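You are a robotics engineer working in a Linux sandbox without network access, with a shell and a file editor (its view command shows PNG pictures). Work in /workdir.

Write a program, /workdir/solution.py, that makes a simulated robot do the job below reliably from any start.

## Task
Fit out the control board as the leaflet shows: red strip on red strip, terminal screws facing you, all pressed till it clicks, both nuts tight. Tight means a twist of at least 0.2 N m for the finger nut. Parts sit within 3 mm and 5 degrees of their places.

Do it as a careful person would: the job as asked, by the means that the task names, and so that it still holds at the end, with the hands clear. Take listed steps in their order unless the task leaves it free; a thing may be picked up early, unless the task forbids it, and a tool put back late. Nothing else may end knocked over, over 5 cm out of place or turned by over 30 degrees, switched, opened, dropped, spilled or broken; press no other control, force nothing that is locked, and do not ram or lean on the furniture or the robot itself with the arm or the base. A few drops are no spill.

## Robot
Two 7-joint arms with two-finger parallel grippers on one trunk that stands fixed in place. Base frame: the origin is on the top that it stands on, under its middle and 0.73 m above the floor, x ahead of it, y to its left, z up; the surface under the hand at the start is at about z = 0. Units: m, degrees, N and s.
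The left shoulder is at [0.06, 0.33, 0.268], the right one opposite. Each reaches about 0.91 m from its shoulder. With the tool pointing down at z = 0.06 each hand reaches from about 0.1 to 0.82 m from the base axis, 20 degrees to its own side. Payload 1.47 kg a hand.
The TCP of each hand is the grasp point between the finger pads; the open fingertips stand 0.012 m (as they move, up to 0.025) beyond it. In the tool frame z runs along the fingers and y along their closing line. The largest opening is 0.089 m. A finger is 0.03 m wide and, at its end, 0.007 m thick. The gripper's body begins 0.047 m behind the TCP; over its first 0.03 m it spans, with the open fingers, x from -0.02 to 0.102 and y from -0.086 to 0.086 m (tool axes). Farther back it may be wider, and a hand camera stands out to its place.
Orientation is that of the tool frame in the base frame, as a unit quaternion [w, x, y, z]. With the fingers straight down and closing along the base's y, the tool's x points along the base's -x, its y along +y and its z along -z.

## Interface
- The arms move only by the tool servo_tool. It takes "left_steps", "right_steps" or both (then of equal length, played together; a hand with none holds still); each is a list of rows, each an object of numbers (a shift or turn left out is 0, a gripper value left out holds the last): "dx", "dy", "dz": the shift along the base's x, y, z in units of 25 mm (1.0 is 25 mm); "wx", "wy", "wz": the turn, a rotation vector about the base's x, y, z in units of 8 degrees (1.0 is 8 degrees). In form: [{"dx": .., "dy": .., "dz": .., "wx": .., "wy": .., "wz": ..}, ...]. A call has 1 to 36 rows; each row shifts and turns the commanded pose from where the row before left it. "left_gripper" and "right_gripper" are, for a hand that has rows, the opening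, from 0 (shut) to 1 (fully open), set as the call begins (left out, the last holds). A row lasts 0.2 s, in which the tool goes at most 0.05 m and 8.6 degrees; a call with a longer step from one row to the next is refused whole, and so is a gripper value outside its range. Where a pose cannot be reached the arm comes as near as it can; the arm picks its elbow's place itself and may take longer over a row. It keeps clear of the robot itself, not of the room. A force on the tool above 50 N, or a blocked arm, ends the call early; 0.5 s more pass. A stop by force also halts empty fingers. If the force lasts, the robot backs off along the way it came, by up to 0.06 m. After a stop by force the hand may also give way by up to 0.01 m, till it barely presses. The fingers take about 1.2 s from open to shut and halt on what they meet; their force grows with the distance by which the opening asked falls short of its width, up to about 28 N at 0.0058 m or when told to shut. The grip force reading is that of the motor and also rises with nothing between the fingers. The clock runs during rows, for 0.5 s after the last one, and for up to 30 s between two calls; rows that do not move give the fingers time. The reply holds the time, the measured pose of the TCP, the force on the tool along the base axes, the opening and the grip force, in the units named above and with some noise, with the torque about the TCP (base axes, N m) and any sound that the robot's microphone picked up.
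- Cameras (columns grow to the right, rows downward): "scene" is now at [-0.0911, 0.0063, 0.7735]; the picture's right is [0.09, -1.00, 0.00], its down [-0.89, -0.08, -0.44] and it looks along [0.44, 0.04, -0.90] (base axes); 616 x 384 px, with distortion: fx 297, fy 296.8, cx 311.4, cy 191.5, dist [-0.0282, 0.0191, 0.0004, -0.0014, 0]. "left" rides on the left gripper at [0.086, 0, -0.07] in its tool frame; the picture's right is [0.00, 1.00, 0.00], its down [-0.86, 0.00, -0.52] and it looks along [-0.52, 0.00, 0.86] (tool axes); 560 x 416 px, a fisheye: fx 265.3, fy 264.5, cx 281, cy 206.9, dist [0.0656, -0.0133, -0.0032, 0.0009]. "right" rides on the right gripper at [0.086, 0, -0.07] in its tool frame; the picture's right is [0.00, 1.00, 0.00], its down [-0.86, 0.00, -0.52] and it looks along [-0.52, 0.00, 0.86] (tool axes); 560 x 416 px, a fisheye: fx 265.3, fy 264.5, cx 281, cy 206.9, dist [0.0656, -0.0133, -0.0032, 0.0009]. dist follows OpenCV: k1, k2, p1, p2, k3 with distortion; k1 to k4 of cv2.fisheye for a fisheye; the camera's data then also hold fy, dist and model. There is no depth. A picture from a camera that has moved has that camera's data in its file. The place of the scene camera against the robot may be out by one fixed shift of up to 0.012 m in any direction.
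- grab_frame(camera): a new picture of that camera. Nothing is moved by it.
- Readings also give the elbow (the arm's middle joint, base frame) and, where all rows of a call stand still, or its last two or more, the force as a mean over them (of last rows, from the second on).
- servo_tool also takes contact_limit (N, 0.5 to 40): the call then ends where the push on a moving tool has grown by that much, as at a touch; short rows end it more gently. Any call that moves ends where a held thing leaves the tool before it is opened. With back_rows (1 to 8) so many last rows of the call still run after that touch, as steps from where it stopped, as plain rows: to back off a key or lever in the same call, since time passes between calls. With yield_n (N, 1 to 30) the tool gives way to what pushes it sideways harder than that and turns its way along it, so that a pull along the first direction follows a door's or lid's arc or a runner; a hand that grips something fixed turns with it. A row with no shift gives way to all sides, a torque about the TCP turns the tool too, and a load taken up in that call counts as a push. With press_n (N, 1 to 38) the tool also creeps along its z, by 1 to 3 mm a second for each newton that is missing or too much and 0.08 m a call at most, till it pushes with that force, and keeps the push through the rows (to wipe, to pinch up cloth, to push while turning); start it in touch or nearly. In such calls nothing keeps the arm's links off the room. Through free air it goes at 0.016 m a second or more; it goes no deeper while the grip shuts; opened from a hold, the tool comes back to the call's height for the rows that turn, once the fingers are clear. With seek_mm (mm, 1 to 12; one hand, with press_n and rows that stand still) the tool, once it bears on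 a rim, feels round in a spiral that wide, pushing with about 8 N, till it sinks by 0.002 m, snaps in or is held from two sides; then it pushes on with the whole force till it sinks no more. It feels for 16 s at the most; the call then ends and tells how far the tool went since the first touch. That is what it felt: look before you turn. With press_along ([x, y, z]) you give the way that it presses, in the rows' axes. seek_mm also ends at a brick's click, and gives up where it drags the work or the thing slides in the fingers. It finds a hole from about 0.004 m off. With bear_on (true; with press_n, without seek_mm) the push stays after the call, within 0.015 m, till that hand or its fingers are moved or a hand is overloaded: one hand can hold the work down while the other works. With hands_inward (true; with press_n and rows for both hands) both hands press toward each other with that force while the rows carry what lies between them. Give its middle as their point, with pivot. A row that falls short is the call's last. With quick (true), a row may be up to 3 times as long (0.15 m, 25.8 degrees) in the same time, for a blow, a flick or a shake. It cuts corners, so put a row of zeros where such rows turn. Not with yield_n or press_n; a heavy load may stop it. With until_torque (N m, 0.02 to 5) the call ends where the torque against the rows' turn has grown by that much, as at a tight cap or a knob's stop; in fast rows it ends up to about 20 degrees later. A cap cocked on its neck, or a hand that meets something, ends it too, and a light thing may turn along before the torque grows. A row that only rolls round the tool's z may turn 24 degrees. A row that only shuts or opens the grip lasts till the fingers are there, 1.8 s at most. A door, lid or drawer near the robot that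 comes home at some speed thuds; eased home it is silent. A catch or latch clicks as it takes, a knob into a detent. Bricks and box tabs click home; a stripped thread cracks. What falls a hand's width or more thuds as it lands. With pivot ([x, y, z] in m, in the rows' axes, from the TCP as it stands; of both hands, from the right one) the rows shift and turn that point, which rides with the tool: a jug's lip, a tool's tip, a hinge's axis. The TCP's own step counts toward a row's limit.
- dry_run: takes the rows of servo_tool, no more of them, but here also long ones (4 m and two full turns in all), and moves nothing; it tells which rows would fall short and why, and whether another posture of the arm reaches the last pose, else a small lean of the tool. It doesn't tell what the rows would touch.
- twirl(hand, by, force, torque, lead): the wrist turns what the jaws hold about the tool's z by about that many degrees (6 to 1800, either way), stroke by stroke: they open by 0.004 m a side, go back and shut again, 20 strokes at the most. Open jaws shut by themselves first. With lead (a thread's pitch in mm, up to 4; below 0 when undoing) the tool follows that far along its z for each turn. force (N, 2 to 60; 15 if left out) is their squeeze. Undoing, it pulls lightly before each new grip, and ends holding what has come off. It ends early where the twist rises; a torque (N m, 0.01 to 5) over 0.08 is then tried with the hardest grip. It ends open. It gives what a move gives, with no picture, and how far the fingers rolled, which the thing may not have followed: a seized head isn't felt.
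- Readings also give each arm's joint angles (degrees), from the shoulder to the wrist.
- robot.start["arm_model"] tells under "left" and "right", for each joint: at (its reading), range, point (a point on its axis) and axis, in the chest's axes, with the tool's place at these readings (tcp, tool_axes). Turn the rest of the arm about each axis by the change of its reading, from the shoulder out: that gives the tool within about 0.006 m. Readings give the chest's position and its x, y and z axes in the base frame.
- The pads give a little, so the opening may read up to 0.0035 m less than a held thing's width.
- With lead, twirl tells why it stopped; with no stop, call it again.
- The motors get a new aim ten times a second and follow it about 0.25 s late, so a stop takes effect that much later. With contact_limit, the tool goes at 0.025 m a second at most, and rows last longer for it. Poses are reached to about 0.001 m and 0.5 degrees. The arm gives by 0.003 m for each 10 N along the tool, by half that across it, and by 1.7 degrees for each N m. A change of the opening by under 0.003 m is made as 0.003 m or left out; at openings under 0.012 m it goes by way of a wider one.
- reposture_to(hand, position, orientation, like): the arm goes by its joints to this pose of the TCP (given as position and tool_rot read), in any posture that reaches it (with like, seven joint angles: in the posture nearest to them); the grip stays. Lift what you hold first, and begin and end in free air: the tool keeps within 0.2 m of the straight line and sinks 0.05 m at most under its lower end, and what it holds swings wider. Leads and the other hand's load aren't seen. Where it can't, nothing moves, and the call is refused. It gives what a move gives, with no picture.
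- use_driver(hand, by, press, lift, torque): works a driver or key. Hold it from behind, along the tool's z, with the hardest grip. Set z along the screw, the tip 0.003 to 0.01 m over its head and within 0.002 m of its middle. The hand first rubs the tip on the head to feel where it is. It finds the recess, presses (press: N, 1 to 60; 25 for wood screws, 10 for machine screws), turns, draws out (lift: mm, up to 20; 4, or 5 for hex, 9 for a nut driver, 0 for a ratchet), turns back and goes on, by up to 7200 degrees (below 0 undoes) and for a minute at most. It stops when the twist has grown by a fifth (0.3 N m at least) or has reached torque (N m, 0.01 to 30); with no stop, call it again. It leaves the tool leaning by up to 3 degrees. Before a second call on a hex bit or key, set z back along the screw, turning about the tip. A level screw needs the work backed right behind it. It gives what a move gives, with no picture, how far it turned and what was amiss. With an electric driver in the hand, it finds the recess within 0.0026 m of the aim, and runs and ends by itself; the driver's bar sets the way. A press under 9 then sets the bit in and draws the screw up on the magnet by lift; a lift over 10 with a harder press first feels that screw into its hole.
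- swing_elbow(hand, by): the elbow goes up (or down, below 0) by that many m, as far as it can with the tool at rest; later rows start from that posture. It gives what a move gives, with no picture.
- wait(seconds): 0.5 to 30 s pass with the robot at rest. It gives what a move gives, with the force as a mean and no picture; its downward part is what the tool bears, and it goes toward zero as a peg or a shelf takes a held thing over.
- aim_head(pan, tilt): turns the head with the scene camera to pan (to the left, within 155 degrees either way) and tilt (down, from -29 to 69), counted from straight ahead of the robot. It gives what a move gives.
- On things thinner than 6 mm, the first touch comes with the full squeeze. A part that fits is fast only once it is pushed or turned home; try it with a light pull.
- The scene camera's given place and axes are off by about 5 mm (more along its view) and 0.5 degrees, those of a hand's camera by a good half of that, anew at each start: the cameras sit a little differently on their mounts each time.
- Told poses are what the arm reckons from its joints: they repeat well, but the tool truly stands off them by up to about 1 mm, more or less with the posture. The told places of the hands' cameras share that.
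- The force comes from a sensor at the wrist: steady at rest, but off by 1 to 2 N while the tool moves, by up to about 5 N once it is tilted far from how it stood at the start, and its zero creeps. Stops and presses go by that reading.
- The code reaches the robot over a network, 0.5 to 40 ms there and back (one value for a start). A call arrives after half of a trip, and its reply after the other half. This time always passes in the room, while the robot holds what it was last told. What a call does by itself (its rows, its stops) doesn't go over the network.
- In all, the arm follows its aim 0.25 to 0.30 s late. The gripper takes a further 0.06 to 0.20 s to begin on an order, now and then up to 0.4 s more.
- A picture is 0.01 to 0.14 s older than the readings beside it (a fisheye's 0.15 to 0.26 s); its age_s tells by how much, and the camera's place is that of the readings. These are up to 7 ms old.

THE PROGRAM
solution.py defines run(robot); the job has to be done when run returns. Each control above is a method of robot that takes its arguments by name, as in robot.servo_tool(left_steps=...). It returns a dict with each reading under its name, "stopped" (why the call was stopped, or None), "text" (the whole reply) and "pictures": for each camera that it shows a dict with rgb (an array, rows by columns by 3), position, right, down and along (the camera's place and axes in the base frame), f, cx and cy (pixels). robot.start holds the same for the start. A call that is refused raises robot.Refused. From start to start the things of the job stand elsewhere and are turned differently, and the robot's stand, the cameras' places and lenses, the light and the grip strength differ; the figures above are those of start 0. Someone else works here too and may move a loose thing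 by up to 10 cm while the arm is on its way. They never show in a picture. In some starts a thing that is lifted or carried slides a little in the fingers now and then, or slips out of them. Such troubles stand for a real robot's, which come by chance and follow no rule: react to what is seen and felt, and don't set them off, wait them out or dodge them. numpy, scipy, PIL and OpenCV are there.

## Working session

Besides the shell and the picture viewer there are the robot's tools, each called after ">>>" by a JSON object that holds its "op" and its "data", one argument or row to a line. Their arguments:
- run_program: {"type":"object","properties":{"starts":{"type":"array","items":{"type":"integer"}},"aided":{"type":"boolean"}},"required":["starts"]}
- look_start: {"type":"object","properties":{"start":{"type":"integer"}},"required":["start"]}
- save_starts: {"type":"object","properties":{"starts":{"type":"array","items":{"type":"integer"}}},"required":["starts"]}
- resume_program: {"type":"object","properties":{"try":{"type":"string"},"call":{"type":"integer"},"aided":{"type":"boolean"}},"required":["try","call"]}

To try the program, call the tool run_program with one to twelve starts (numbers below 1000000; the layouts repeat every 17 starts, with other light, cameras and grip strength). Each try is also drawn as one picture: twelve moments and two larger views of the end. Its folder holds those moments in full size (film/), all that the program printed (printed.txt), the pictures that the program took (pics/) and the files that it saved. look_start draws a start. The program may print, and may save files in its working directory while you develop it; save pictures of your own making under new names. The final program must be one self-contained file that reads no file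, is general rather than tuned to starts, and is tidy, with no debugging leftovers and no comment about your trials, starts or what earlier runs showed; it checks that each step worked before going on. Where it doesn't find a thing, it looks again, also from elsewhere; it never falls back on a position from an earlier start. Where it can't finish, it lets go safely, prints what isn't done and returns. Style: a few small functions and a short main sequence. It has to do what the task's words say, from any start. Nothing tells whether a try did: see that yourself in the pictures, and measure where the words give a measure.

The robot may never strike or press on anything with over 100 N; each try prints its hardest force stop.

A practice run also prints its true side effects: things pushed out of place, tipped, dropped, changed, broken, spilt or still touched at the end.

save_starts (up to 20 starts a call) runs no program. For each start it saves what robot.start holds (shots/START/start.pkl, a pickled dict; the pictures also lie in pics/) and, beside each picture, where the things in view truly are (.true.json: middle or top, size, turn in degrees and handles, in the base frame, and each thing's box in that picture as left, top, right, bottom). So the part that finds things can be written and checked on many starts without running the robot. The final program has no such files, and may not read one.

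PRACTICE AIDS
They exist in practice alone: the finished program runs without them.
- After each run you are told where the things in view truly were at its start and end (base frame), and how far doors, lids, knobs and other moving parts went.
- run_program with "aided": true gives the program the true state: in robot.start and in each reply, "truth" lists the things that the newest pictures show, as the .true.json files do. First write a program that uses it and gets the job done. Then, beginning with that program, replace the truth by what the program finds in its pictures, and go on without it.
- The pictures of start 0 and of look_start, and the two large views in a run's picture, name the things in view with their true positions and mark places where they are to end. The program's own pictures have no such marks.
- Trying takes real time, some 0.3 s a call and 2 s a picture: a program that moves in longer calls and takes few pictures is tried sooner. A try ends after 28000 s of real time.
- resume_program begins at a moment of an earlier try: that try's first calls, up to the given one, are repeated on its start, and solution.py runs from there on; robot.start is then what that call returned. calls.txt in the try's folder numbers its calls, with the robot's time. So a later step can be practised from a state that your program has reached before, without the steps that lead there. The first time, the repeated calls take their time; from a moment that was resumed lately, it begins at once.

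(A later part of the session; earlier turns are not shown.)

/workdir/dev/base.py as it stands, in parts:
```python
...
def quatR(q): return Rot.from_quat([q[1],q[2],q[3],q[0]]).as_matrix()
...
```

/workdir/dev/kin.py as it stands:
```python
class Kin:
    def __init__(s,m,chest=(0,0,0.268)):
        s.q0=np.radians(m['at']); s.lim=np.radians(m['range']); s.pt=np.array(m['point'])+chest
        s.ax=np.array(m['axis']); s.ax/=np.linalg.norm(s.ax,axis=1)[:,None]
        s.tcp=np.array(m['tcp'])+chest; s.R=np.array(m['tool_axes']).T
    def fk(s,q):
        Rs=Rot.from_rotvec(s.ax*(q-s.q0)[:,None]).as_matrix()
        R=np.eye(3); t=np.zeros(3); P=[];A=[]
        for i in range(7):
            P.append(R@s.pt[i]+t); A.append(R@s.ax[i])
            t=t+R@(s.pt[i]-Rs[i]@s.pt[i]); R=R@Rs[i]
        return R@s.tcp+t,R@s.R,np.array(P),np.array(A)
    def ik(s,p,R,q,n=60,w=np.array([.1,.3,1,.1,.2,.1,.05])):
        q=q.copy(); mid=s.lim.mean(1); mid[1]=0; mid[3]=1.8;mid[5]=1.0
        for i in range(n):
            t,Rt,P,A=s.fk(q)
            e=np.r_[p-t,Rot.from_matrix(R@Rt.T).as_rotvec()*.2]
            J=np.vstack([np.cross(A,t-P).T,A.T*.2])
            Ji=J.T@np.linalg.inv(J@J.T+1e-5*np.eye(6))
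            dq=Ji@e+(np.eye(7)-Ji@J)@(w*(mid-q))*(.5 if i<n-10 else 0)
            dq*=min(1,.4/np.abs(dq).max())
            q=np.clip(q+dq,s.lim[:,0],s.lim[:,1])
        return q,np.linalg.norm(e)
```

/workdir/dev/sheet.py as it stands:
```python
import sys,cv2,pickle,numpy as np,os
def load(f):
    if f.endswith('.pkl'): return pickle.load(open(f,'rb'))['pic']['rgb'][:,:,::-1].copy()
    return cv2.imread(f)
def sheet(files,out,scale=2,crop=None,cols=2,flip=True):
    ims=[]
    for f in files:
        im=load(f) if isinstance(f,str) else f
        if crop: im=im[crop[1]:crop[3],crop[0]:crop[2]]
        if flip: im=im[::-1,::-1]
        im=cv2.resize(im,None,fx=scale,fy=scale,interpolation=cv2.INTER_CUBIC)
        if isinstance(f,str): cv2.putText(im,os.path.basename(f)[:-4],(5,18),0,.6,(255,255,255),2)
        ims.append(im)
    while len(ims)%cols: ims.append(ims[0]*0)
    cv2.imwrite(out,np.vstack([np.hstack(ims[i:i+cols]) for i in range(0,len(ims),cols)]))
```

View /workdir/runs/004_start0/film.png

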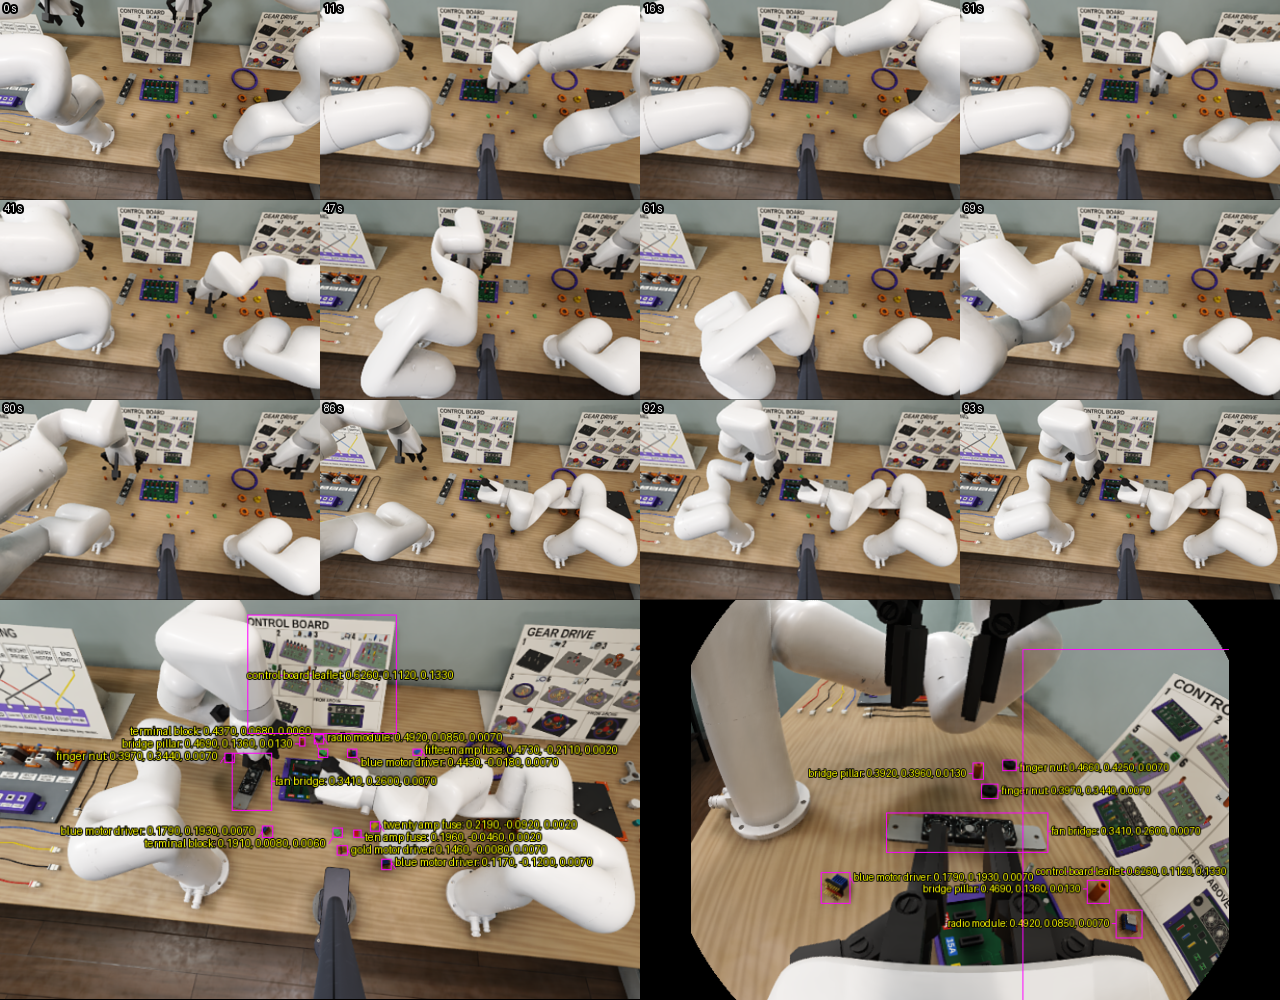

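```bash
cd /workdir/runs/004_start0; python3 -c "
import sys; sys.path.insert(0,'/workdir/dev')
from sheet import *
sheet(['right_cal09.pkl','right_cal10.pkl','right_cal12.pkl','ho_l0.pkl','ho_l1.pkl','ho_r1.pkl','right_grip0.6.pkl','right_grip0.3.pkl','right_grip0.pkl'],'/workdir/v/a.png',1.15,cols=3)
"
```

```text
(no output)
```

View /workdir/v/a.png

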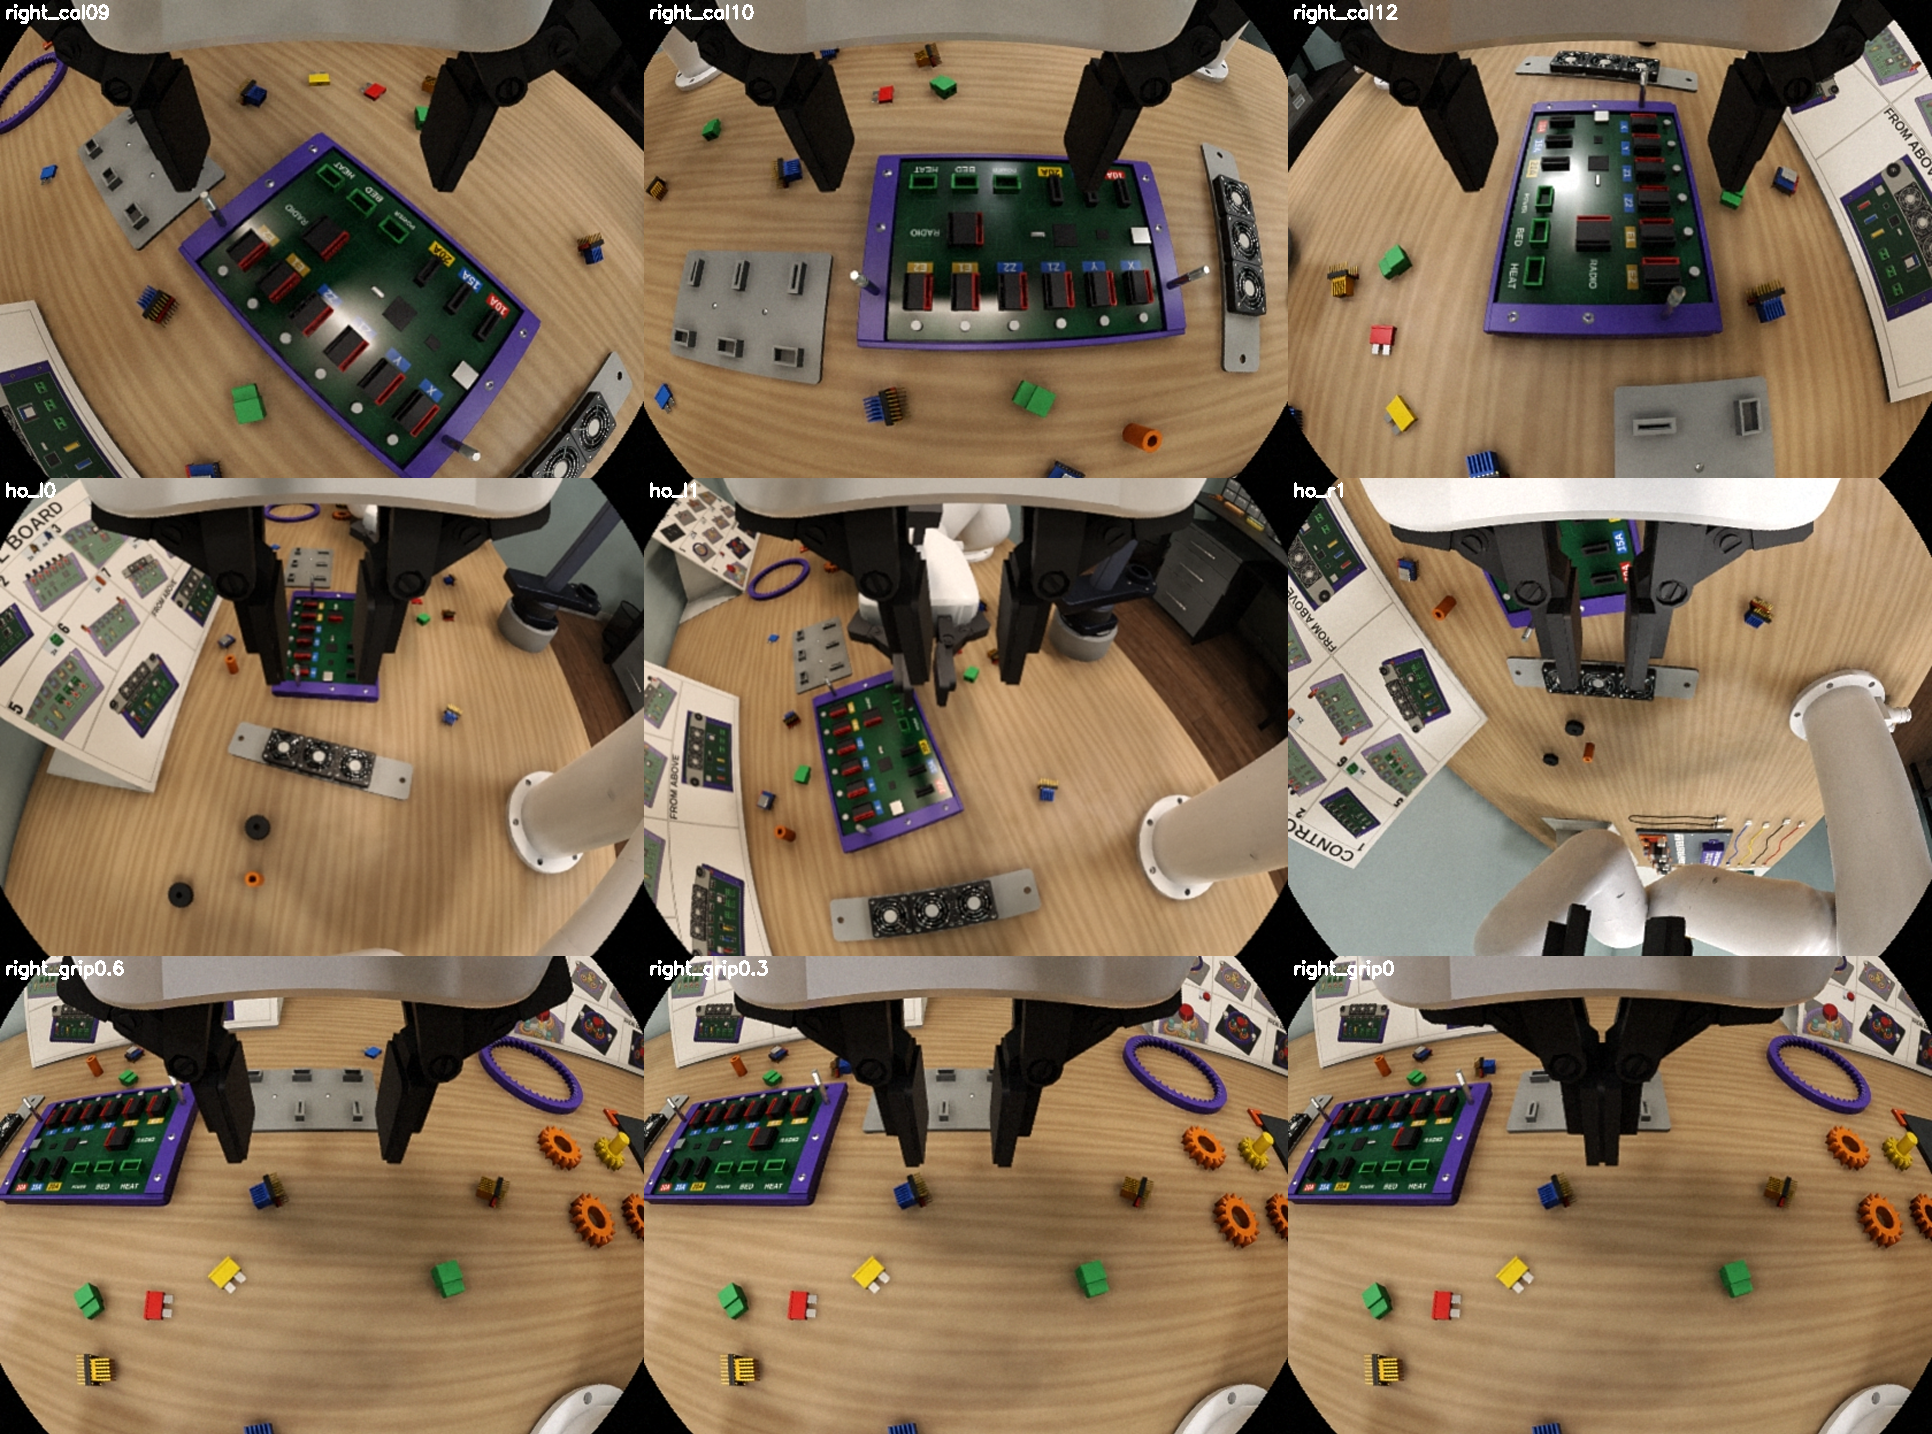

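```bash
cd /workdir; cat > dev/cam.py <<'E'
class View:
    """One picture with its camera: columns of R are right, down, along."""
    def __init__(s,pic,R=None,t=None):
        s.rgb=pic['rgb']; s.f=np.array([pic['f'],pic.get('fy',pic['f'])]); s.c=np.array([pic['cx'],pic['cy']]); s.k=np.array(pic['dist']); s.model=pic['model']
        s.R=np.c_[pic['right'],pic['down'],pic['along']] if R is None else R
        s.t=np.array(pic['position']) if t is None else t
    def proj_cam(s,X):
        r=np.hypot(X[...,0],X[...,1])+1e-12
        if s.model=='fisheye':
            th=np.arctan2(r,X[...,2]); t2=th*th
            d=th*(1+t2*(s.k[0]+t2*(s.k[1]+t2*(s.k[2]+t2*s.k[3]))))
            return X[...,:2]*(d/r)[...,None]*s.f+s.c
        x=X[...,0]/X[...,2]; y=X[...,1]/X[...,2]; r2=x*x+y*y; k=s.k
        g=1+r2*(k[0]+r2*(k[1]+r2*k[4]))
        return np.stack([x*g+2*k[2]*x*y+k[3]*(r2+2*x*x),y*g+k[2]*(r2+2*y*y)+2*k[3]*x*y],-1)*s.f+s.c
    def proj(s,P): return s.proj_cam((P-s.t)@s.R)
    def rays(s,uv):
        m=(np.asarray(uv,float)-s.c)/s.f; d=np.hypot(m[...,0],m[...,1])+1e-12; th=d.copy()
        for _ in range(6):
            t2=th*th; th=d/(1+t2*(s.k[0]+t2*(s.k[1]+t2*(s.k[2]+t2*s.k[3]))))
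        return np.concatenate([m*(np.sin(th)/d)[...,None],np.cos(th)[...,None]],-1)@s.R.T
    def onplane(s,uv,z):
        d=s.rays(uv); return s.t+d*((z-s.t[2])/d[...,2])[...,None]
    def sample(s,P,interp=cv2.INTER_CUBIC):
        uv=s.proj(P).astype(np.float32); return cv2.remap(s.rgb,uv[...,0],uv[...,1],interp)
def loadview(f,corr=None):
    d=pickle.load(open(f,'rb')); v=View(d['pic']); v.read=d['read']; v.truth=d.get('truth')
    U,_,Vt=np.linalg.svd(v.R); v.R=U@Vt
    v.R0,v.t0=v.R.copy(),v.t.copy()
    if corr is not None: setcorr(v,corr)
    return v
def setcorr(v,c):
    v.R=v.R0@Rot.from_rotvec(c[3:6]).as_matrix(); v.t=v.t0+v.R0@c[:3]
E
cat > dev/t_ba.py <<'E'
exec(open('/workdir/dev/base.py').read()); exec(open('/workdir/dev/cam.py').read())
from scipy.optimize import least_squares
np.set_printoptions(precision=4,suppress=True,linewidth=200)
V=[loadview(f'/workdir/runs/004_start0/right_cal{i:02d}.pkl') for i in range(13)]
for v in V[:13:3]:
    p=np.array(v.read['right_position']);R=quatR(v.read['right_tool_rot'])
    print(R.T@(v.t-p),(R.T@v.R).ravel())
S=3000
def grid(z):
    X,Y=np.meshgrid(0.44-np.arange(600)/S,0.16-np.arange(810)/S,indexing='ij'); return np.stack([X,Y,X*0+z],-1)
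G=grid(0.012)
sift=cv2.SIFT_create(contrastThreshold=.03)
F=[]
for i,v in enumerate(V):
    im=v.sample(G); g=cv2.cvtColor(im,cv2.COLOR_RGB2GRAY)
    kp,de=sift.detectAndCompute(g,None); pt=np.array([k.pt for k in kp])
    P=np.c_[0.44-pt[:,1]/S,0.16-pt[:,0]/S,0*pt[:,0]+.012]
    F.append((P,v.proj(P),de))
    if i in(1,10): cv2.imwrite(f'/workdir/v/r{i}.png',im[:,:,::-1])
M=[]
for i in range(13):
    for j in range(i):
        for m,n in cv2.BFMatcher().knnMatch(F[i][2],F[j][2],k=2):
            if m.distance<.7*n.distance and np.linalg.norm(F[i][0][m.queryIdx]-F[j][0][m.trainIdx])<.009:
                M.append((i,j,F[i][1][m.queryIdx],F[j][1][m.trainIdx]))
print(len(M))
I=np.array([m[0] for m in M]);J=np.array([m[1] for m in M]);A=np.array([m[2] for m in M]);B=np.array([m[3] for m in M])
def res(x,full=False):
    PA=np.zeros((len(M),3));PB=PA.copy()
    for k,v in enumerate(V):
        setcorr(v,x[:6])
        if len(x)>9: v.t=v.t+x[9+6*k:12+6*k]; v.R=Rot.from_rotvec(x[12+6*k:15+6*k]).as_matrix()@v.R
        v.f=np.array([265.3,264.5])*(1+x[7])
        PA[I==k]=v.onplane(A[I==k],x[6]); PB[J==k]=v.onplane(B[J==k],x[6])
    r=((PA-PB)[:,:2]/.0002).ravel()
    if full: return r
    if len(x)>9: r=np.r_[r,(x[9:].reshape(-1,6)/[3e-4,3e-4,3e-4,1e-3,1e-3,1e-3]).ravel()]
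    return np.r_[r,x[7]/.01]
x=np.zeros(9);x[6]=.012
x=least_squares(res,x,loss='cauchy',x_scale=1e-3).x; print(x*1000, np.median(np.abs(res(x,1)))*.2)
x=least_squares(res,np.r_[x,np.zeros(78)],loss='cauchy',x_scale=1e-3,max_nfev=30).x; print(x[:9]*1000, np.median(np.abs(res(x,1)))*.2); print(x[9:].reshape(-1,6)*1000)
res(x)
pickle.dump([(v.R,v.t,v.f) for v in V],open('/workdir/dev/cal0.pkl','wb')); np.save('/workdir/dev/corr0.npy',x[:6])
E
python3 dev/t_ba.py
```

```text
[ 0.0861 -0.0001 -0.0702] [ 0.0012 -0.8556 -0.5176  1.      0.001   0.0006  0.     -0.5176  0.8556]
[ 0.0859 -0.     -0.0702] [ 0.0007 -0.8559 -0.5171  1.      0.0006  0.0004  0.     -0.5171  0.8559]
[ 0.0862  0.0002 -0.0698] [ 0.0009 -0.8553 -0.5181  1.     -0.0003  0.0021 -0.0019 -0.5181  0.8553]
[ 0.0865  0.     -0.0699] [ 0.0004 -0.8561 -0.5169  1.     -0.0008  0.0021 -0.0022 -0.5169  0.8561]
[ 0.0862 -0.0002 -0.0701] [-0.0001 -0.8562 -0.5167  1.      0.0007 -0.0013  0.0014 -0.5167  0.8562]
3126
[ -0.8273   1.4076  -7.0144  -1.2761 -10.4979   7.5428   9.8357  11.3872   0.    ] 0.5364111647954071
[  0.0402  26.2001 123.5812  -1.4346  -8.8139   7.2027  82.1235   4.3239  -0.    ] 0.00013917283857300955
[[ 17.1178   0.2391  -9.8661   0.0001   1.5362   0.0114]
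 [-11.7868  -0.0001   0.1537   0.      -0.      -0.    ]
 [-31.2842 -49.7479  26.5675   0.0106  -0.0257  -0.    ]
 [-31.0315  51.1256  27.5113  -0.0147   0.       0.3169]
 [ 26.7446  49.7918  25.2479   4.6817  -0.       0.    ]
 [ 26.4894 -49.6702  25.0206  -0.      -0.       0.    ]
 [  7.7543  -7.9705  -0.4623   0.       0.      -0.    ]
 [ -0.0413 -52.6525   0.1646  -0.       0.      -0.    ]
 [ -0.0527  28.8469   0.0245   0.8382   0.      -4.2307]
 [  0.0215  -0.1003  -1.7225   4.6374  -0.       0.1906]
 [ -0.6997   0.8365  -0.4443   0.       0.      -0.    ]
 [  0.1087  -0.3075  -1.4184  -0.0001  -0.       0.    ]
 [  0.08    13.3047   0.137    0.      -0.0421  -0.    ]]
```

```bash
cd /workdir; python3 - <<'E'
s=open('dev/t_ba.py').read()
s=s[:s.index('def res(')]+'''
def gn(f,x,n=10,eps=1e-6):
    for it in range(n):
        r,pr=f(x); Jm=np.array([(np.r_[f(x+eps*e)]-np.r_[r,pr])/eps for e in np.eye(len(x))]).T
        sc=max(1,2*np.median(np.abs(r)))
        w=np.r_[1/(1+(r/sc)**2),np.ones(len(pr))]
        x=x-np.linalg.solve(Jm.T@(Jm*w[:,None]),Jm.T@(w*np.r_[r,pr]))
    return x,np.sqrt(np.diag(np.linalg.inv(Jm.T@(Jm*w[:,None]))))
def res(x):
    DA=np.zeros((len(M),3));DB=DA.copy();TA=DA.copy();TB=DA.copy()
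    for k,v in enumerate(V):
        setcorr(v,x[:6])
        if len(x)>9: v.t=v.t+x[9+6*k:12+6*k]; v.R=Rot.from_rotvec(x[12+6*k:15+6*k]).as_matrix()@v.R
        v.f=np.array([265.3,264.5])*(1+x[6]); v.c=np.array([281.,206.9])+x[7:9]*265
        DA[I==k]=v.rays(A[I==k]); DB[J==k]=v.rays(B[J==k]); TA[I==k]=v.t; TB[J==k]=v.t
    b=TB-TA; b/=np.linalg.norm(b,axis=1)[:,None]
    n=np.cross(DA,b); n/=np.linalg.norm(n,axis=1)[:,None]
    r=(n*DB).sum(1)*265/.3
    pr=np.r_[x[:6]/[.004,.004,.004,.01,.01,.01],x[6:9]/SI]
    if len(x)>9: pr=np.r_[pr,(x[9:].reshape(-1,6)/[3e-4,3e-4,3e-4,1e-3,1e-3,1e-3]).ravel()]
    return r,pr
for SI in (1e-6,.02):
    x,sd=gn(res,np.zeros(9)); print(x*1000,sd*1000, np.median(np.abs(res(x)[0]))*.3)
    x,sd=gn(res,np.r_[x,np.zeros(78)],6); print(x[:9]*1000,sd[:9]*1000, np.median(np.abs(res(x)[0]))*.3); print(x[9:].reshape(-1,6)*1000)
res(x)
pickle.dump([(v.R,v.t,v.f,v.c) for v in V],open('/workdir/dev/cal0.pkl','wb')); np.save('/workdir/dev/corr0.npy',x[:9])
'''
open('dev/t_ba.py','w').write(s)
E
python3 dev/t_ba.py
```

```text
[ 0.0861 -0.0001 -0.0702] [ 0.0012 -0.8556 -0.5176  1.      0.001   0.0006  0.     -0.5176  0.8556]
[ 0.0859 -0.     -0.0702] [ 0.0007 -0.8559 -0.5171  1.      0.0006  0.0004  0.     -0.5171  0.8559]
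[ 0.0862  0.0002 -0.0698] [ 0.0009 -0.8553 -0.5181  1.     -0.0003  0.0021 -0.0019 -0.5181  0.8553]
[ 0.0865  0.     -0.0699] [ 0.0004 -0.8561 -0.5169  1.     -0.0008  0.0021 -0.0022 -0.5169  0.8561]
[ 0.0862 -0.0002 -0.0701] [-0.0001 -0.8562 -0.5167  1.      0.0007 -0.0013  0.0014 -0.5167  0.8562]
3126
[ -0.5614   1.2134  -4.6773  -3.072  -11.3187   6.9183   0.       0.      -0.    ] [0.0377 0.0465 0.0478 0.2074 0.1853 0.117  0.001  0.001  0.001 ] 0.7366610133528456
[-1.0376  0.9381 -2.7917 -0.0363 -8.5333  4.9925  0.      0.     -0.    ] [0.1847 0.3795 0.939  0.4947 0.8975 1.7475 0.001  0.001  0.001 ] 0.16014297780887748
[[-0.1847  0.0913 -0.1723 -0.2263 -0.8124  0.1601]
 [ 0.452  -0.2175 -0.0998 -0.2698 -0.9677 -0.49  ]
 [-0.6629  0.3036 -0.0875 -1.2365  3.4258 -0.019 ]
 [-0.0148  0.0492 -0.1626  0.7374 -0.1262  0.9637]
 [ 0.4924  0.0214 -0.1836 -0.4633 -1.2168 -0.909 ]
 [ 0.194   0.5601 -0.3009 -0.2339 -0.2764  0.6208]
 [-0.372  -0.2972  0.0383 -0.34   -0.358  -0.7646]
 [ 0.4576 -0.6087  0.0166  0.2475 -0.2855  3.4174]
 [-0.3003  0.2231  0.1589  1.5398  0.2526  0.8803]
 [-0.2497 -0.0763  0.3433 -0.738   0.2653 -1.5746]
 [ 0.1142  0.4269  0.9543 -0.1022  0.6804 -0.2496]
 [ 0.1053 -0.1243  0.2554  0.8341  0.5561 -0.9576]
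 [-0.0311 -0.3516 -0.7599 -1.0323  0.8622 -1.0846]]
[ -0.0087   0.0495  -6.003   12.3221   4.6171   5.7801   8.2505  18.7773 -20.635 ] [0.0479 0.0602 0.1392 0.6319 0.7367 0.1272 0.6798 0.8653 0.7445] 0.7100035068875267
[-1.0172  0.6365 -2.6826  3.9737 -9.3165  5.2425 -0.0575 -0.7092 -5.3241] [0.194  0.3885 0.9451 1.5481 1.5334 1.762  1.42   1.5433 1.7705] 0.1575505469095183
[[-0.1902  0.0816 -0.1747 -0.2115 -0.6796  0.3846]
 [ 0.4397 -0.2133 -0.0848 -0.2695 -0.9967 -0.3   ]
 [-0.6757  0.2937 -0.1005 -1.099   3.072  -0.3059]
 [ 0.015   0.039  -0.1444  0.5761 -0.1486  1.8626]
 [ 0.4788 -0.0069 -0.1148 -0.7532 -1.1064 -0.1628]
 [ 0.2139  0.5812 -0.2724  0.0108 -0.2221  0.1864]
 [-0.3767 -0.3066  0.0149 -0.207  -0.3641 -0.8554]
 [ 0.4783 -0.6015  0.0059  0.3274 -0.3019  3.2016]
 [-0.3146  0.2319  0.1401  1.5455  0.243   0.6751]
 [-0.2152 -0.0638  0.3335 -0.7669  0.3409 -1.9402]
 [ 0.112   0.43    0.9518 -0.1654  0.6603 -0.6044]
 [ 0.0746 -0.1157  0.1944  0.9005  0.5385 -1.1411]
 [-0.0397 -0.3494 -0.7492 -1.0913  0.8275 -0.9968]]
```

```bash
cd /workdir; cat > dev/t_ho.py <<'E'
exec(open('/workdir/dev/base.py').read()); exec(open('/workdir/dev/kin.py').read())
np.set_printoptions(precision=3,suppress=True,linewidth=200)
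from scipy.optimize import minimize
st=pickle.load(open('/workdir/shots/0/start.pkl','rb'))
K={h:Kin(st['arm_model'][h]) for h in ('left','right')}
def ik(h,p,R):
    """closed form-ish with J3=0, J6>0"""
    sg=1 if h=='right' else -1
    S=np.array([.06,-.33*sg,.268]); z=R[:,2]
    F=p-z*.150; C=F-z*.097
    # offset direction u (from J6 point to J7 axis) is perpendicular to z, in the plane of forearm and z
    f=(C-S)/np.linalg.norm(C-S)
    for it in range(25):
        u=f-z*(f@z); u/=np.linalg.norm(u)
        W=C-.076*u; d=W-S; D=np.linalg.norm(d)
        a=math.hypot(.293,.0525); b=math.hypot(.3425,.0775)
        if not (abs(a-b)+.02<D<a+b-.005): return None
        az=math.atan2(d[1],d[0]); el=math.atan2(math.hypot(d[0],d[1]),d[2])
        al=math.acos((a*a+D*D-b*b)/(2*a*D)); ga=math.acos((a*a+b*b-D*D)/(2*a*b))
        q2=el-al-math.atan2(.0525,.293); q4=math.pi-ga+math.atan2(.0525,.293)+math.atan2(.0775,.3425)
        f0=f; t=q2+q4; f=np.array([math.sin(t)*math.cos(az),math.sin(t)*math.sin(az),math.cos(t)])
        if np.linalg.norm(f-f0)<1e-4: break
    else: return None
    n=np.array([-math.sin(az),math.cos(az),0]); m=np.cross(f,z); q6=math.acos(np.clip(f@z,-1,1)); m/=np.linalg.norm(m)
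    q5=math.atan2(np.cross(n,m)@f,n@m); q7=math.atan2(np.cross(u,R[:,0])@z,u@R[:,0])
    return np.array([az*sg,q2,0,q4,q5*sg,q6,q7*sg])
if __name__=='__main__':
    for h in K:
        q=np.radians([40,10,0,120,50,60,70]); t,R,P,A=K[h].fk(q); print(np.degrees(ik(h,t,R)))
    def poses(x):
        H=x[:3]; RA=Rot.from_rotvec(x[3:]).as_matrix(); xa,ya,za=RA.T
        out=[('right',H+.015*xa-.02*za,RA)]
        for xb in (ya,-ya,za): out.append(('left',H-.025*xa,np.c_[xb,np.cross(xa,xb),xa]))
        return out
    def margins(x,show=False):
        m=[]
        for i,(h,p,R) in enumerate(poses(x)):
            q=ik(h,p,R)
            if q is None: return np.array([-5.])
            t,Rt,P,A=K[h].fk(q); d=np.degrees(q); cam=p+R@[.1,0,-.06]
            pts=np.array([cam,p-R[:,2]*.1,P[6],P[5]])
            if show: print(h,d.round(),p,R[:,2],R[:,0],'cam',cam,'wrist',P[5])
            m+=[(165-d[3])/20,(d[5]-15)/25,(135-abs(d[4]))/30,(d[3]-50)/20,(125-d[5])/20]+([(150-abs(d[6]))/30] if i<3 else [])
            m+=list((pts[:,2]-[.07,.1,.1,.11])/.03)+list(np.maximum((.42-pts[:,0])/.04,(pts[:,2]-.30)/.04))+list((np.hypot(pts[:,0],pts[:,1])-.16)/.04)
        return np.array(m+[(.26-x[2])/.08])
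    rng=np.random.default_rng(0); out=[]
    for k in range(6000):
        x=np.r_[rng.uniform([.15,-.25,.08],[.4,.3,.25]),Rot.random(random_state=rng).as_rotvec()]
        RA=Rot.from_rotvec(x[3:]).as_matrix()
        if RA[2,0]>0 or RA[2,2]>0: continue
        out.append((margins(x).min(),x))
    out.sort(key=lambda o:-o[0])
    for m,x in out[:8]:
        r=minimize(lambda x:np.log(np.exp(-6*margins(x)).sum())/6,x,method='Nelder-Mead',options=dict(maxfev=500))
        print(m,margins(r.x).min(),r.x); margins(r.x,True)
E
time python3 dev/t_ho.py
```

```text
[ 39.975   9.995   0.    119.976  49.973  60.032  70.018]
[ 39.973   9.979   0.    119.989  49.985  60.034  70.019]
0.8709156970643989 1.5048273853073544 [ 0.244  0.193  0.14   0.908  2.158 -0.043]
right [ 89.  37.   0.  86. -41.  82. -30.] [0.224 0.208 0.143] [ 0.649 -0.307 -0.696] [-0.442  0.593 -0.673] cam [0.141 0.286 0.118] wrist [0.069 0.217 0.35 ]
left [ 44.   4.   0. 129.  -7.  94. 103.] [0.255 0.178 0.156] [-0.442  0.593 -0.673] [0.619 0.744 0.249] cam [0.343 0.217 0.222] wrist [0.327 0.068 0.379]
left [ 44.   4.   0. 129.  -7.  94. -77.] [0.255 0.178 0.156] [-0.442  0.593 -0.673] [-0.619 -0.744 -0.249] cam [0.22  0.068 0.172] wrist [0.327 0.068 0.379]
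left [ 44.   4.   0. 129.  -7.  94.  13.] [0.255 0.178 0.156] [-0.442  0.593 -0.673] [ 0.649 -0.307 -0.696] cam [0.346 0.112 0.127] wrist [0.327 0.068 0.379]
0.8410288663367027 1.3703911251407803 [ 0.222  0.197  0.146 -0.004  2.418 -0.48 ]
right [ 91.  36.   0.  85. -38.  86. -77.] [0.198 0.202 0.151] [ 0.614 -0.339 -0.713] [-0.78  -0.125 -0.613] cam [0.083 0.21  0.133] wrist [0.051 0.219 0.363]
left [ 15.  -2.   0. 138.  19.  94.  81.] [0.242 0.2   0.162] [-0.78  -0.125 -0.613] [ 0.119  0.933 -0.341] cam [0.3   0.301 0.164] wrist [0.387 0.245 0.371]
left [ 15.  -2.   0. 138.  19.  94. -99.] [0.242 0.2   0.162] [-0.78  -0.125 -0.613] [-0.119 -0.933  0.341] cam [0.277 0.114 0.233] wrist [0.387 0.245 0.371]
left [ 15.  -2.   0. 138.  19.  94.  -9.] [0.242 0.2   0.162] [-0.78  -0.125 -0.613] [ 0.614 -0.339 -0.713] cam [0.35  0.174 0.127] wrist [0.387 0.245 0.371]
0.8046424237739493 1.4673144983930562 [ 0.236  0.182  0.143  0.736  2.251 -0.232]
right [ 89.  37.   0.  84. -37.  87. -43.] [0.215 0.196 0.146] [ 0.601 -0.373 -0.707] [-0.559  0.437 -0.705] cam [0.124 0.262 0.118] wrist [0.069 0.222 0.357]
left [ 39.   2.   0. 130.   1.  93.  95.] [0.25  0.171 0.16 ] [-0.559  0.437 -0.705] [0.571 0.819 0.054] cam [0.341 0.227 0.208] wrist [0.346 0.097 0.388]
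left [ 39.   2.   0. 130.   1.  93. -85.] [0.25  0.171 0.16 ] [-0.559  0.437 -0.705] [-0.571 -0.819 -0.054] cam [0.226 0.063 0.197] wrist [0.346 0.097 0.388]
left [ 39.   2.   0. 130.   1.  93.   5.] [0.25  0.171 0.16 ] [-0.559  0.437 -0.705] [ 0.601 -0.373 -0.707] cam [0.343 0.108 0.132] wrist [0.346 0.097 0.388]
0.7231953841292444 1.5032361280311195 [ 0.268 -0.191  0.14   2.05   0.773 -0.44 ]
right [ 59.  10.   0. 130. -25.  93.  28.] [ 0.279 -0.169  0.142] [-0.019 -0.833 -0.553] [ 0.744  0.358 -0.564] cam [ 0.355 -0.083  0.119] wrist [ 0.258 -0.003  0.339]
left [ 89.  40.   0.  84. -48.  89.  89.] [ 0.249 -0.2    0.154] [ 0.744  0.358 -0.564] [ 0.668 -0.423  0.613] cam [ 0.271 -0.264  0.249] wrist [ 0.066 -0.225  0.334]
left [ 89.  40.   0.  84. -48.  89. -91.] [ 0.249 -0.2    0.154] [ 0.744  0.358 -0.564] [-0.668  0.423 -0.613] cam [ 0.138 -0.179  0.126] wrist [ 0.066 -0.225  0.334]
left [ 89.  40.   0.  84. -48.  89.  -1.] [ 0.249 -0.2    0.154] [ 0.744  0.358 -0.564] [-0.019 -0.833 -0.553] cam [ 0.202 -0.305  0.132] wrist [ 0.066 -0.225  0.334]
0.5898300833569403 1.4046872141007862 [ 0.247  0.381  0.143 -0.744  2.291  0.064]
right [ 85.  43.   0.  79. -51.  50. -99.] [0.226 0.369 0.148] [ 0.621  0.251 -0.742] [-0.577 -0.494 -0.65 ] cam [0.13  0.304 0.127] wrist [0.105 0.239 0.336]
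left [-28.  -2.   0. 137.   9.  94.  86.] [0.261 0.394 0.159] [-0.577 -0.494 -0.65 ] [-0.53   0.833 -0.162] cam [0.243 0.506 0.182] wrist [0.359 0.492 0.377]
left [-28.  -2.   0. 137.   9.  94. -94.] [0.261 0.394 0.159] [-0.577 -0.494 -0.65 ] [ 0.53  -0.833  0.162] cam [0.349 0.34  0.214] wrist [0.359 0.492 0.377]
left [-28.  -2.   0. 137.   9.  94.  -4.] [0.261 0.394 0.159] [-0.577 -0.494 -0.65 ] [ 0.621  0.251 -0.742] cam [0.358 0.448 0.124] wrist [0.359 0.492 0.377]
0.579456959113462 1.1237804236678 [ 0.293 -0.368  0.17  -1.645  0.814  0.475]
right [-56.   9.   0. 141.  40.  99. -25.] [ 0.301 -0.391  0.164] [ 0.12   0.964 -0.236] [ 0.674 -0.254 -0.694] cam [ 0.361 -0.475  0.109] wrist [ 0.248 -0.61   0.292]
left [ 82.  40.   0.  79. -55.  50. -67.] [ 0.277 -0.362  0.187] [ 0.674 -0.254 -0.694] [-0.729 -0.076 -0.68 ] cam [ 0.163 -0.354  0.161] wrist [ 0.14  -0.23   0.363]
left [ 82.  40.   0.  79. -55.  50. 113.] [ 0.277 -0.362  0.187] [ 0.674 -0.254 -0.694] [0.729 0.076 0.68 ] cam [ 0.309 -0.339  0.297] wrist [ 0.14  -0.23   0.363]
left [  82.   40.    0.   79.  -55.   50. -157.] [ 0.277 -0.362  0.187] [ 0.674 -0.254 -0.694] [ 0.12   0.964 -0.236] cam [ 0.248 -0.25   0.205] wrist [ 0.14  -0.23   0.363]
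0.5452588372707405 1.4077381151656092 [ 0.246  0.381  0.142 -0.736  2.296  0.066]
right [ 86.  43.   0.  79. -51.  50. -99.] [0.225 0.368 0.147] [ 0.62   0.248 -0.744] [-0.583 -0.489 -0.649] cam [0.13  0.305 0.127] wrist [0.105 0.239 0.336]
left [-28.  -2.   0. 137.   9.  94.  86.] [0.261 0.393 0.158] [-0.583 -0.489 -0.649] [-0.525  0.836 -0.158] cam [0.243 0.506 0.182] wrist [0.361 0.491 0.376]
left [-28.  -2.   0. 137.   9.  94. -94.] [0.261 0.393 0.158] [-0.583 -0.489 -0.649] [ 0.525 -0.836  0.158] cam [0.348 0.339 0.213] wrist [0.361 0.491 0.376]
left [-28.  -2.   0. 137.   9.  94.  -4.] [0.261 0.393 0.158] [-0.583 -0.489 -0.649] [ 0.62   0.248 -0.744] cam [0.358 0.447 0.123] wrist [0.361 0.491 0.376]
0.4725981030048857 1.4904336335954178 [ 0.233  0.175  0.141  0.686  2.282 -0.288]
right [ 89.  37.   0.  85. -36.  87. -46.] [0.212 0.188 0.144] [ 0.582 -0.391 -0.713] [-0.596  0.391 -0.702] cam [0.118 0.251 0.117] wrist [0.07  0.219 0.358]
left [ 38.   3.   0. 130.   3.  93.  93.] [0.248 0.165 0.158] [-0.596  0.391 -0.702] [ 0.553  0.833 -0.005] cam [0.339 0.225 0.2  ] wrist [0.353 0.101 0.386]
left [ 38.   3.   0. 130.   3.  93. -87.] [0.248 0.165 0.158] [-0.596  0.391 -0.702] [-0.553 -0.833  0.005] cam [0.228 0.058 0.201] wrist [0.353 0.101 0.386]
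left [ 38.   3.   0. 130.   3.  93.   3.] [0.248 0.165 0.158] [-0.596  0.391 -0.702] [ 0.582 -0.391 -0.713] cam [0.342 0.102 0.129] wrist [0.353 0.101 0.386]
real	0m4.221s
user	0m4.296s
sys	0m0.056s
```

```bash
cd /workdir; python3 - <<'E'
s=open('dev/t_ho.py').read()
s=s.replace("        m=[]\n","        m=[];SP=[]\n")
s=s.replace("            if show:","""            seg=lambda a,b,r,n:[np.r_[a+(b-a)*t,r] for t in np.linspace(0,1,n)]
            C=p-R[:,2]*.247
            SP.append(np.array(seg(P[0]*[1,1,0],P[0],.065,4)+[np.r_[P[0],.1]]+seg(P[0],P[3],.08,5)+seg(P[3],P[5],.07,5)+seg(C,p-R[:,2]*.12,.055,4)+[np.r_[cam,.03]]))
            if show:""")
s=s.replace("        return np.array(m+[(.26","""        for S in SP[1:]:
            D=np.linalg.norm(SP[0][:,None,:3]-S[None,:,:3],axis=2)-SP[0][:,None,3]-S[None,:,3]; D[-3:,-3:]=1
            m.append((D.min()-.03)/.04)
        for S in SP: m.append(((np.hypot(S[:,0]+.03,S[:,1])-S[:,3]).min()-.1)/.04)
        return np.array(m+[(.26""").replace("maxfev=500","maxfev=900").replace("range(6000)","range(20000)").replace("out[:8]","out[:10]")
open('dev/t_ho.py','w').write(s)
E
time python3 dev/t_ho.py
```

```text
[ 39.975   9.995   0.    119.976  49.973  60.032  70.018]
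[ 39.973   9.979   0.    119.989  49.985  60.034  70.019]
0.6398568690531167 0.9535521327078738 [ 0.255 -0.183  0.184 -1.618  1.567  1.826]
right [-14.   7.   0. 144.  41. 101.  52.] [ 0.261 -0.206  0.175] [-0.563  0.804 -0.19 ] [-0.357 -0.444 -0.822] cam [ 0.259 -0.298  0.104] wrist [ 0.372 -0.408  0.292]
left [  57.    9.    0.  117.   44.   51. -118.] [ 0.264 -0.172  0.204] [-0.357 -0.444 -0.822] [-0.745 -0.395  0.537] cam [ 0.211 -0.185  0.307] wrist [ 0.288 -0.023  0.414]
left [ 57.   9.   0. 117.  44.  51.  62.] [ 0.264 -0.172  0.204] [-0.357 -0.444 -0.822] [ 0.745  0.395 -0.537] cam [ 0.36  -0.106  0.2  ] wrist [ 0.288 -0.023  0.414]
left [ 57.   9.   0. 117.  44.  51. 152.] [ 0.264 -0.172  0.204] [-0.357 -0.444 -0.822] [-0.563  0.804 -0.19 ] cam [ 0.229 -0.065  0.235] wrist [ 0.288 -0.023  0.414]
0.579456959113462 0.9535376641324755 [ 0.255 -0.183  0.184 -1.618  1.567  1.826]
right [-14.   7.   0. 144.  41. 101.  52.] [ 0.261 -0.206  0.175] [-0.563  0.804 -0.19 ] [-0.357 -0.444 -0.822] cam [ 0.259 -0.298  0.104] wrist [ 0.372 -0.408  0.292]
left [  57.    9.    0.  117.   44.   51. -118.] [ 0.264 -0.172  0.204] [-0.357 -0.444 -0.822] [-0.745 -0.395  0.537] cam [ 0.211 -0.185  0.307] wrist [ 0.288 -0.023  0.414]
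left [ 57.   9.   0. 117.  44.  51.  62.] [ 0.264 -0.172  0.204] [-0.357 -0.444 -0.822] [ 0.745  0.395 -0.537] cam [ 0.36  -0.106  0.2  ] wrist [ 0.288 -0.023  0.414]
left [ 57.   9.   0. 117.  44.  51. 152.] [ 0.264 -0.172  0.204] [-0.357 -0.444 -0.822] [-0.563  0.804 -0.19 ] cam [ 0.229 -0.065  0.235] wrist [ 0.288 -0.023  0.414]
0.5779099729121037 0.9535387338866836 [ 0.255 -0.183  0.184 -1.618  1.567  1.826]
right [-14.   7.   0. 144.  41. 101.  52.] [ 0.261 -0.206  0.175] [-0.563  0.804 -0.19 ] [-0.357 -0.444 -0.822] cam [ 0.259 -0.298  0.104] wrist [ 0.372 -0.408  0.292]
left [  57.    9.    0.  117.   44.   51. -118.] [ 0.264 -0.172  0.204] [-0.357 -0.444 -0.822] [-0.745 -0.395  0.537] cam [ 0.211 -0.185  0.307] wrist [ 0.288 -0.023  0.414]
left [ 57.   9.   0. 117.  44.  51.  62.] [ 0.264 -0.172  0.204] [-0.357 -0.444 -0.822] [ 0.745  0.395 -0.537] cam [ 0.36  -0.106  0.2  ] wrist [ 0.288 -0.023  0.414]
left [ 57.   9.   0. 117.  44.  51. 152.] [ 0.264 -0.172  0.204] [-0.357 -0.444 -0.822] [-0.563  0.804 -0.19 ] cam [ 0.229 -0.065  0.235] wrist [ 0.288 -0.023  0.414]
0.5234539600300632 0.9535366137991025 [ 0.255 -0.183  0.184 -1.618  1.567  1.826]
right [-14.   7.   0. 144.  41. 101.  52.] [ 0.261 -0.206  0.175] [-0.563  0.804 -0.19 ] [-0.357 -0.444 -0.822] cam [ 0.259 -0.298  0.104] wrist [ 0.372 -0.408  0.292]
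left [  57.    9.    0.  117.   44.   51. -118.] [ 0.264 -0.172  0.204] [-0.357 -0.444 -0.822] [-0.745 -0.395  0.537] cam [ 0.211 -0.185  0.307] wrist [ 0.288 -0.023  0.414]
left [ 57.   9.   0. 117.  44.  51.  62.] [ 0.264 -0.172  0.204] [-0.357 -0.444 -0.822] [ 0.745  0.395 -0.537] cam [ 0.36  -0.106  0.2  ] wrist [ 0.288 -0.023  0.414]
left [ 57.   9.   0. 117.  44.  51. 152.] [ 0.264 -0.172  0.204] [-0.357 -0.444 -0.822] [-0.563  0.804 -0.19 ] cam [ 0.229 -0.065  0.235] wrist [ 0.288 -0.023  0.414]
0.49318672330426816 0.8781866731182746 [ 0.216 -0.009  0.19  -1.402  1.533  2.309]
right [ 17.  19.   0. 143.  69. 103.  63.] [ 0.221 -0.031  0.177] [-0.653  0.75   0.106] [-0.592 -0.419 -0.689] cam [ 0.201 -0.117  0.102] wrist [ 0.371 -0.236  0.224]
left [  38.   -9.    0.  137.   46.   75. -121.] [0.231 0.001 0.207] [-0.592 -0.419 -0.689] [-0.472 -0.512  0.717] cam [ 0.219 -0.025  0.32 ] wrist [0.316 0.133 0.412]
left [ 38.  -9.   0. 137.  46.  75.  59.] [0.231 0.001 0.207] [-0.592 -0.419 -0.689] [ 0.472  0.512 -0.717] cam [0.314 0.077 0.177] wrist [0.316 0.133 0.412]
left [ 38.  -9.   0. 137.  46.  75. 149.] [0.231 0.001 0.207] [-0.592 -0.419 -0.689] [-0.653  0.75   0.106] cam [0.201 0.101 0.259] wrist [0.316 0.133 0.412]
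0.4651135392649408 0.9537914859355296 [ 0.255 -0.184  0.184 -1.616  1.569  1.827]
right [-14.   7.   0. 144.  41. 101.  52.] [ 0.261 -0.206  0.175] [-0.563  0.805 -0.189] [-0.359 -0.444 -0.821] cam [ 0.259 -0.299  0.104] wrist [ 0.372 -0.408  0.292]
left [  57.    9.    0.  117.   44.   52. -118.] [ 0.264 -0.172  0.204] [-0.359 -0.444 -0.821] [-0.745 -0.394  0.538] cam [ 0.211 -0.185  0.307] wrist [ 0.288 -0.023  0.414]
left [ 57.   9.   0. 117.  44.  52.  62.] [ 0.264 -0.172  0.204] [-0.359 -0.444 -0.821] [ 0.745  0.394 -0.538] cam [ 0.36  -0.106  0.2  ] wrist [ 0.288 -0.023  0.414]
left [ 57.   9.   0. 117.  44.  52. 152.] [ 0.264 -0.172  0.204] [-0.359 -0.444 -0.821] [-0.563  0.805 -0.189] cam [ 0.23  -0.065  0.235] wrist [ 0.288 -0.023  0.414]
0.4151115694531124 0.9530674798332105 [ 0.256 -0.183  0.184 -1.619  1.566  1.823]
right [-14.   7.   0. 144.  41. 101.  52.] [ 0.262 -0.206  0.175] [-0.562  0.805 -0.191] [-0.355 -0.443 -0.823] cam [ 0.26  -0.299  0.104] wrist [ 0.372 -0.408  0.293]
left [  57.    9.    0.  117.   44.   51. -118.] [ 0.265 -0.172  0.204] [-0.355 -0.443 -0.823] [-0.747 -0.395  0.535] cam [ 0.211 -0.185  0.307] wrist [ 0.288 -0.023  0.414]
left [ 57.   9.   0. 117.  44.  51.  62.] [ 0.265 -0.172  0.204] [-0.355 -0.443 -0.823] [ 0.747  0.395 -0.535] cam [ 0.361 -0.106  0.2  ] wrist [ 0.288 -0.023  0.414]
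left [ 57.   9.   0. 117.  44.  51. 152.] [ 0.265 -0.172  0.204] [-0.355 -0.443 -0.823] [-0.562  0.805 -0.191] cam [ 0.23  -0.065  0.235] wrist [ 0.288 -0.023  0.414]
0.3873653372375074 0.9535594174954722 [ 0.255 -0.183  0.184 -1.618  1.567  1.826]
right [-14.   7.   0. 144.  41. 101.  52.] [ 0.261 -0.206  0.175] [-0.563  0.804 -0.19 ] [-0.357 -0.444 -0.822] cam [ 0.259 -0.298  0.104] wrist [ 0.372 -0.408  0.292]
left [  57.    9.    0.  117.   44.   51. -118.] [ 0.264 -0.172  0.204] [-0.357 -0.444 -0.822] [-0.745 -0.395  0.537] cam [ 0.211 -0.185  0.307] wrist [ 0.288 -0.023  0.414]
left [ 57.   9.   0. 117.  44.  51.  62.] [ 0.264 -0.172  0.204] [-0.357 -0.444 -0.822] [ 0.745  0.395 -0.537] cam [ 0.36  -0.106  0.2  ] wrist [ 0.288 -0.023  0.414]
left [ 57.   9.   0. 117.  44.  51. 152.] [ 0.264 -0.172  0.204] [-0.357 -0.444 -0.822] [-0.563  0.804 -0.19 ] cam [ 0.229 -0.065  0.235] wrist [ 0.288 -0.023  0.414]
0.3307989713647558 0.8293631776236251 [ 0.308 -0.035  0.194 -1.742  0.851  1.186]
right [  9.   5.   0. 145.  73.  87.  14.] [ 0.32  -0.054  0.183] [-0.373  0.907 -0.198] [ 0.321 -0.074 -0.944] cam [ 0.375 -0.116  0.101] wrist [ 0.373 -0.28   0.297]
left [ 62. -14.   0. 138. -21.  45. -81.] [ 0.3   -0.033  0.217] [ 0.321 -0.074 -0.944] [-0.871 -0.415 -0.264] cam [ 0.194 -0.07   0.248] wrist [0.203 0.058 0.439]
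left [ 62. -14.   0. 138. -21.  45.  99.] [ 0.3   -0.033  0.217] [ 0.321 -0.074 -0.944] [0.871 0.415 0.264] cam [0.368 0.013 0.3  ] wrist [0.203 0.058 0.439]
left [  62.  -14.    0.  138.  -21.   45. -171.] [ 0.3   -0.033  0.217] [ 0.321 -0.074 -0.944] [-0.373  0.907 -0.198] cam [0.243 0.062 0.254] wrist [0.203 0.058 0.439]
0.27374237368855925 0.8631961034902385 [ 0.293  0.411  0.146  2.565 -2.079 -0.93 ]
right [ 66.  47.   0.  71.  38.  43. 120.] [0.3   0.388 0.154] [-0.224  0.535 -0.815] [ 0.137 -0.811 -0.569] cam [0.327 0.275 0.146] wrist [0.297 0.209 0.34 ]
left [-57.  -5.   0. 144.  34.  88. 124.] [0.29  0.431 0.16 ] [ 0.137 -0.811 -0.569] [-0.965 -0.239  0.109] cam [0.185 0.456 0.205] wrist [0.229 0.587 0.357]
left [-57.  -5.   0. 144.  34.  88. -56.] [0.29  0.431 0.16 ] [ 0.137 -0.811 -0.569] [ 0.965  0.239 -0.109] cam [0.378 0.503 0.183] wrist [0.229 0.587 0.357]
left [-57.  -5.   0. 144.  34.  88.  34.] [0.29  0.431 0.16 ] [ 0.137 -0.811 -0.569] [-0.224  0.535 -0.815] cam [0.259 0.533 0.113] wrist [0.229 0.587 0.357]
real	0m14.667s
user	0m14.829s
sys	0m0.040s
```

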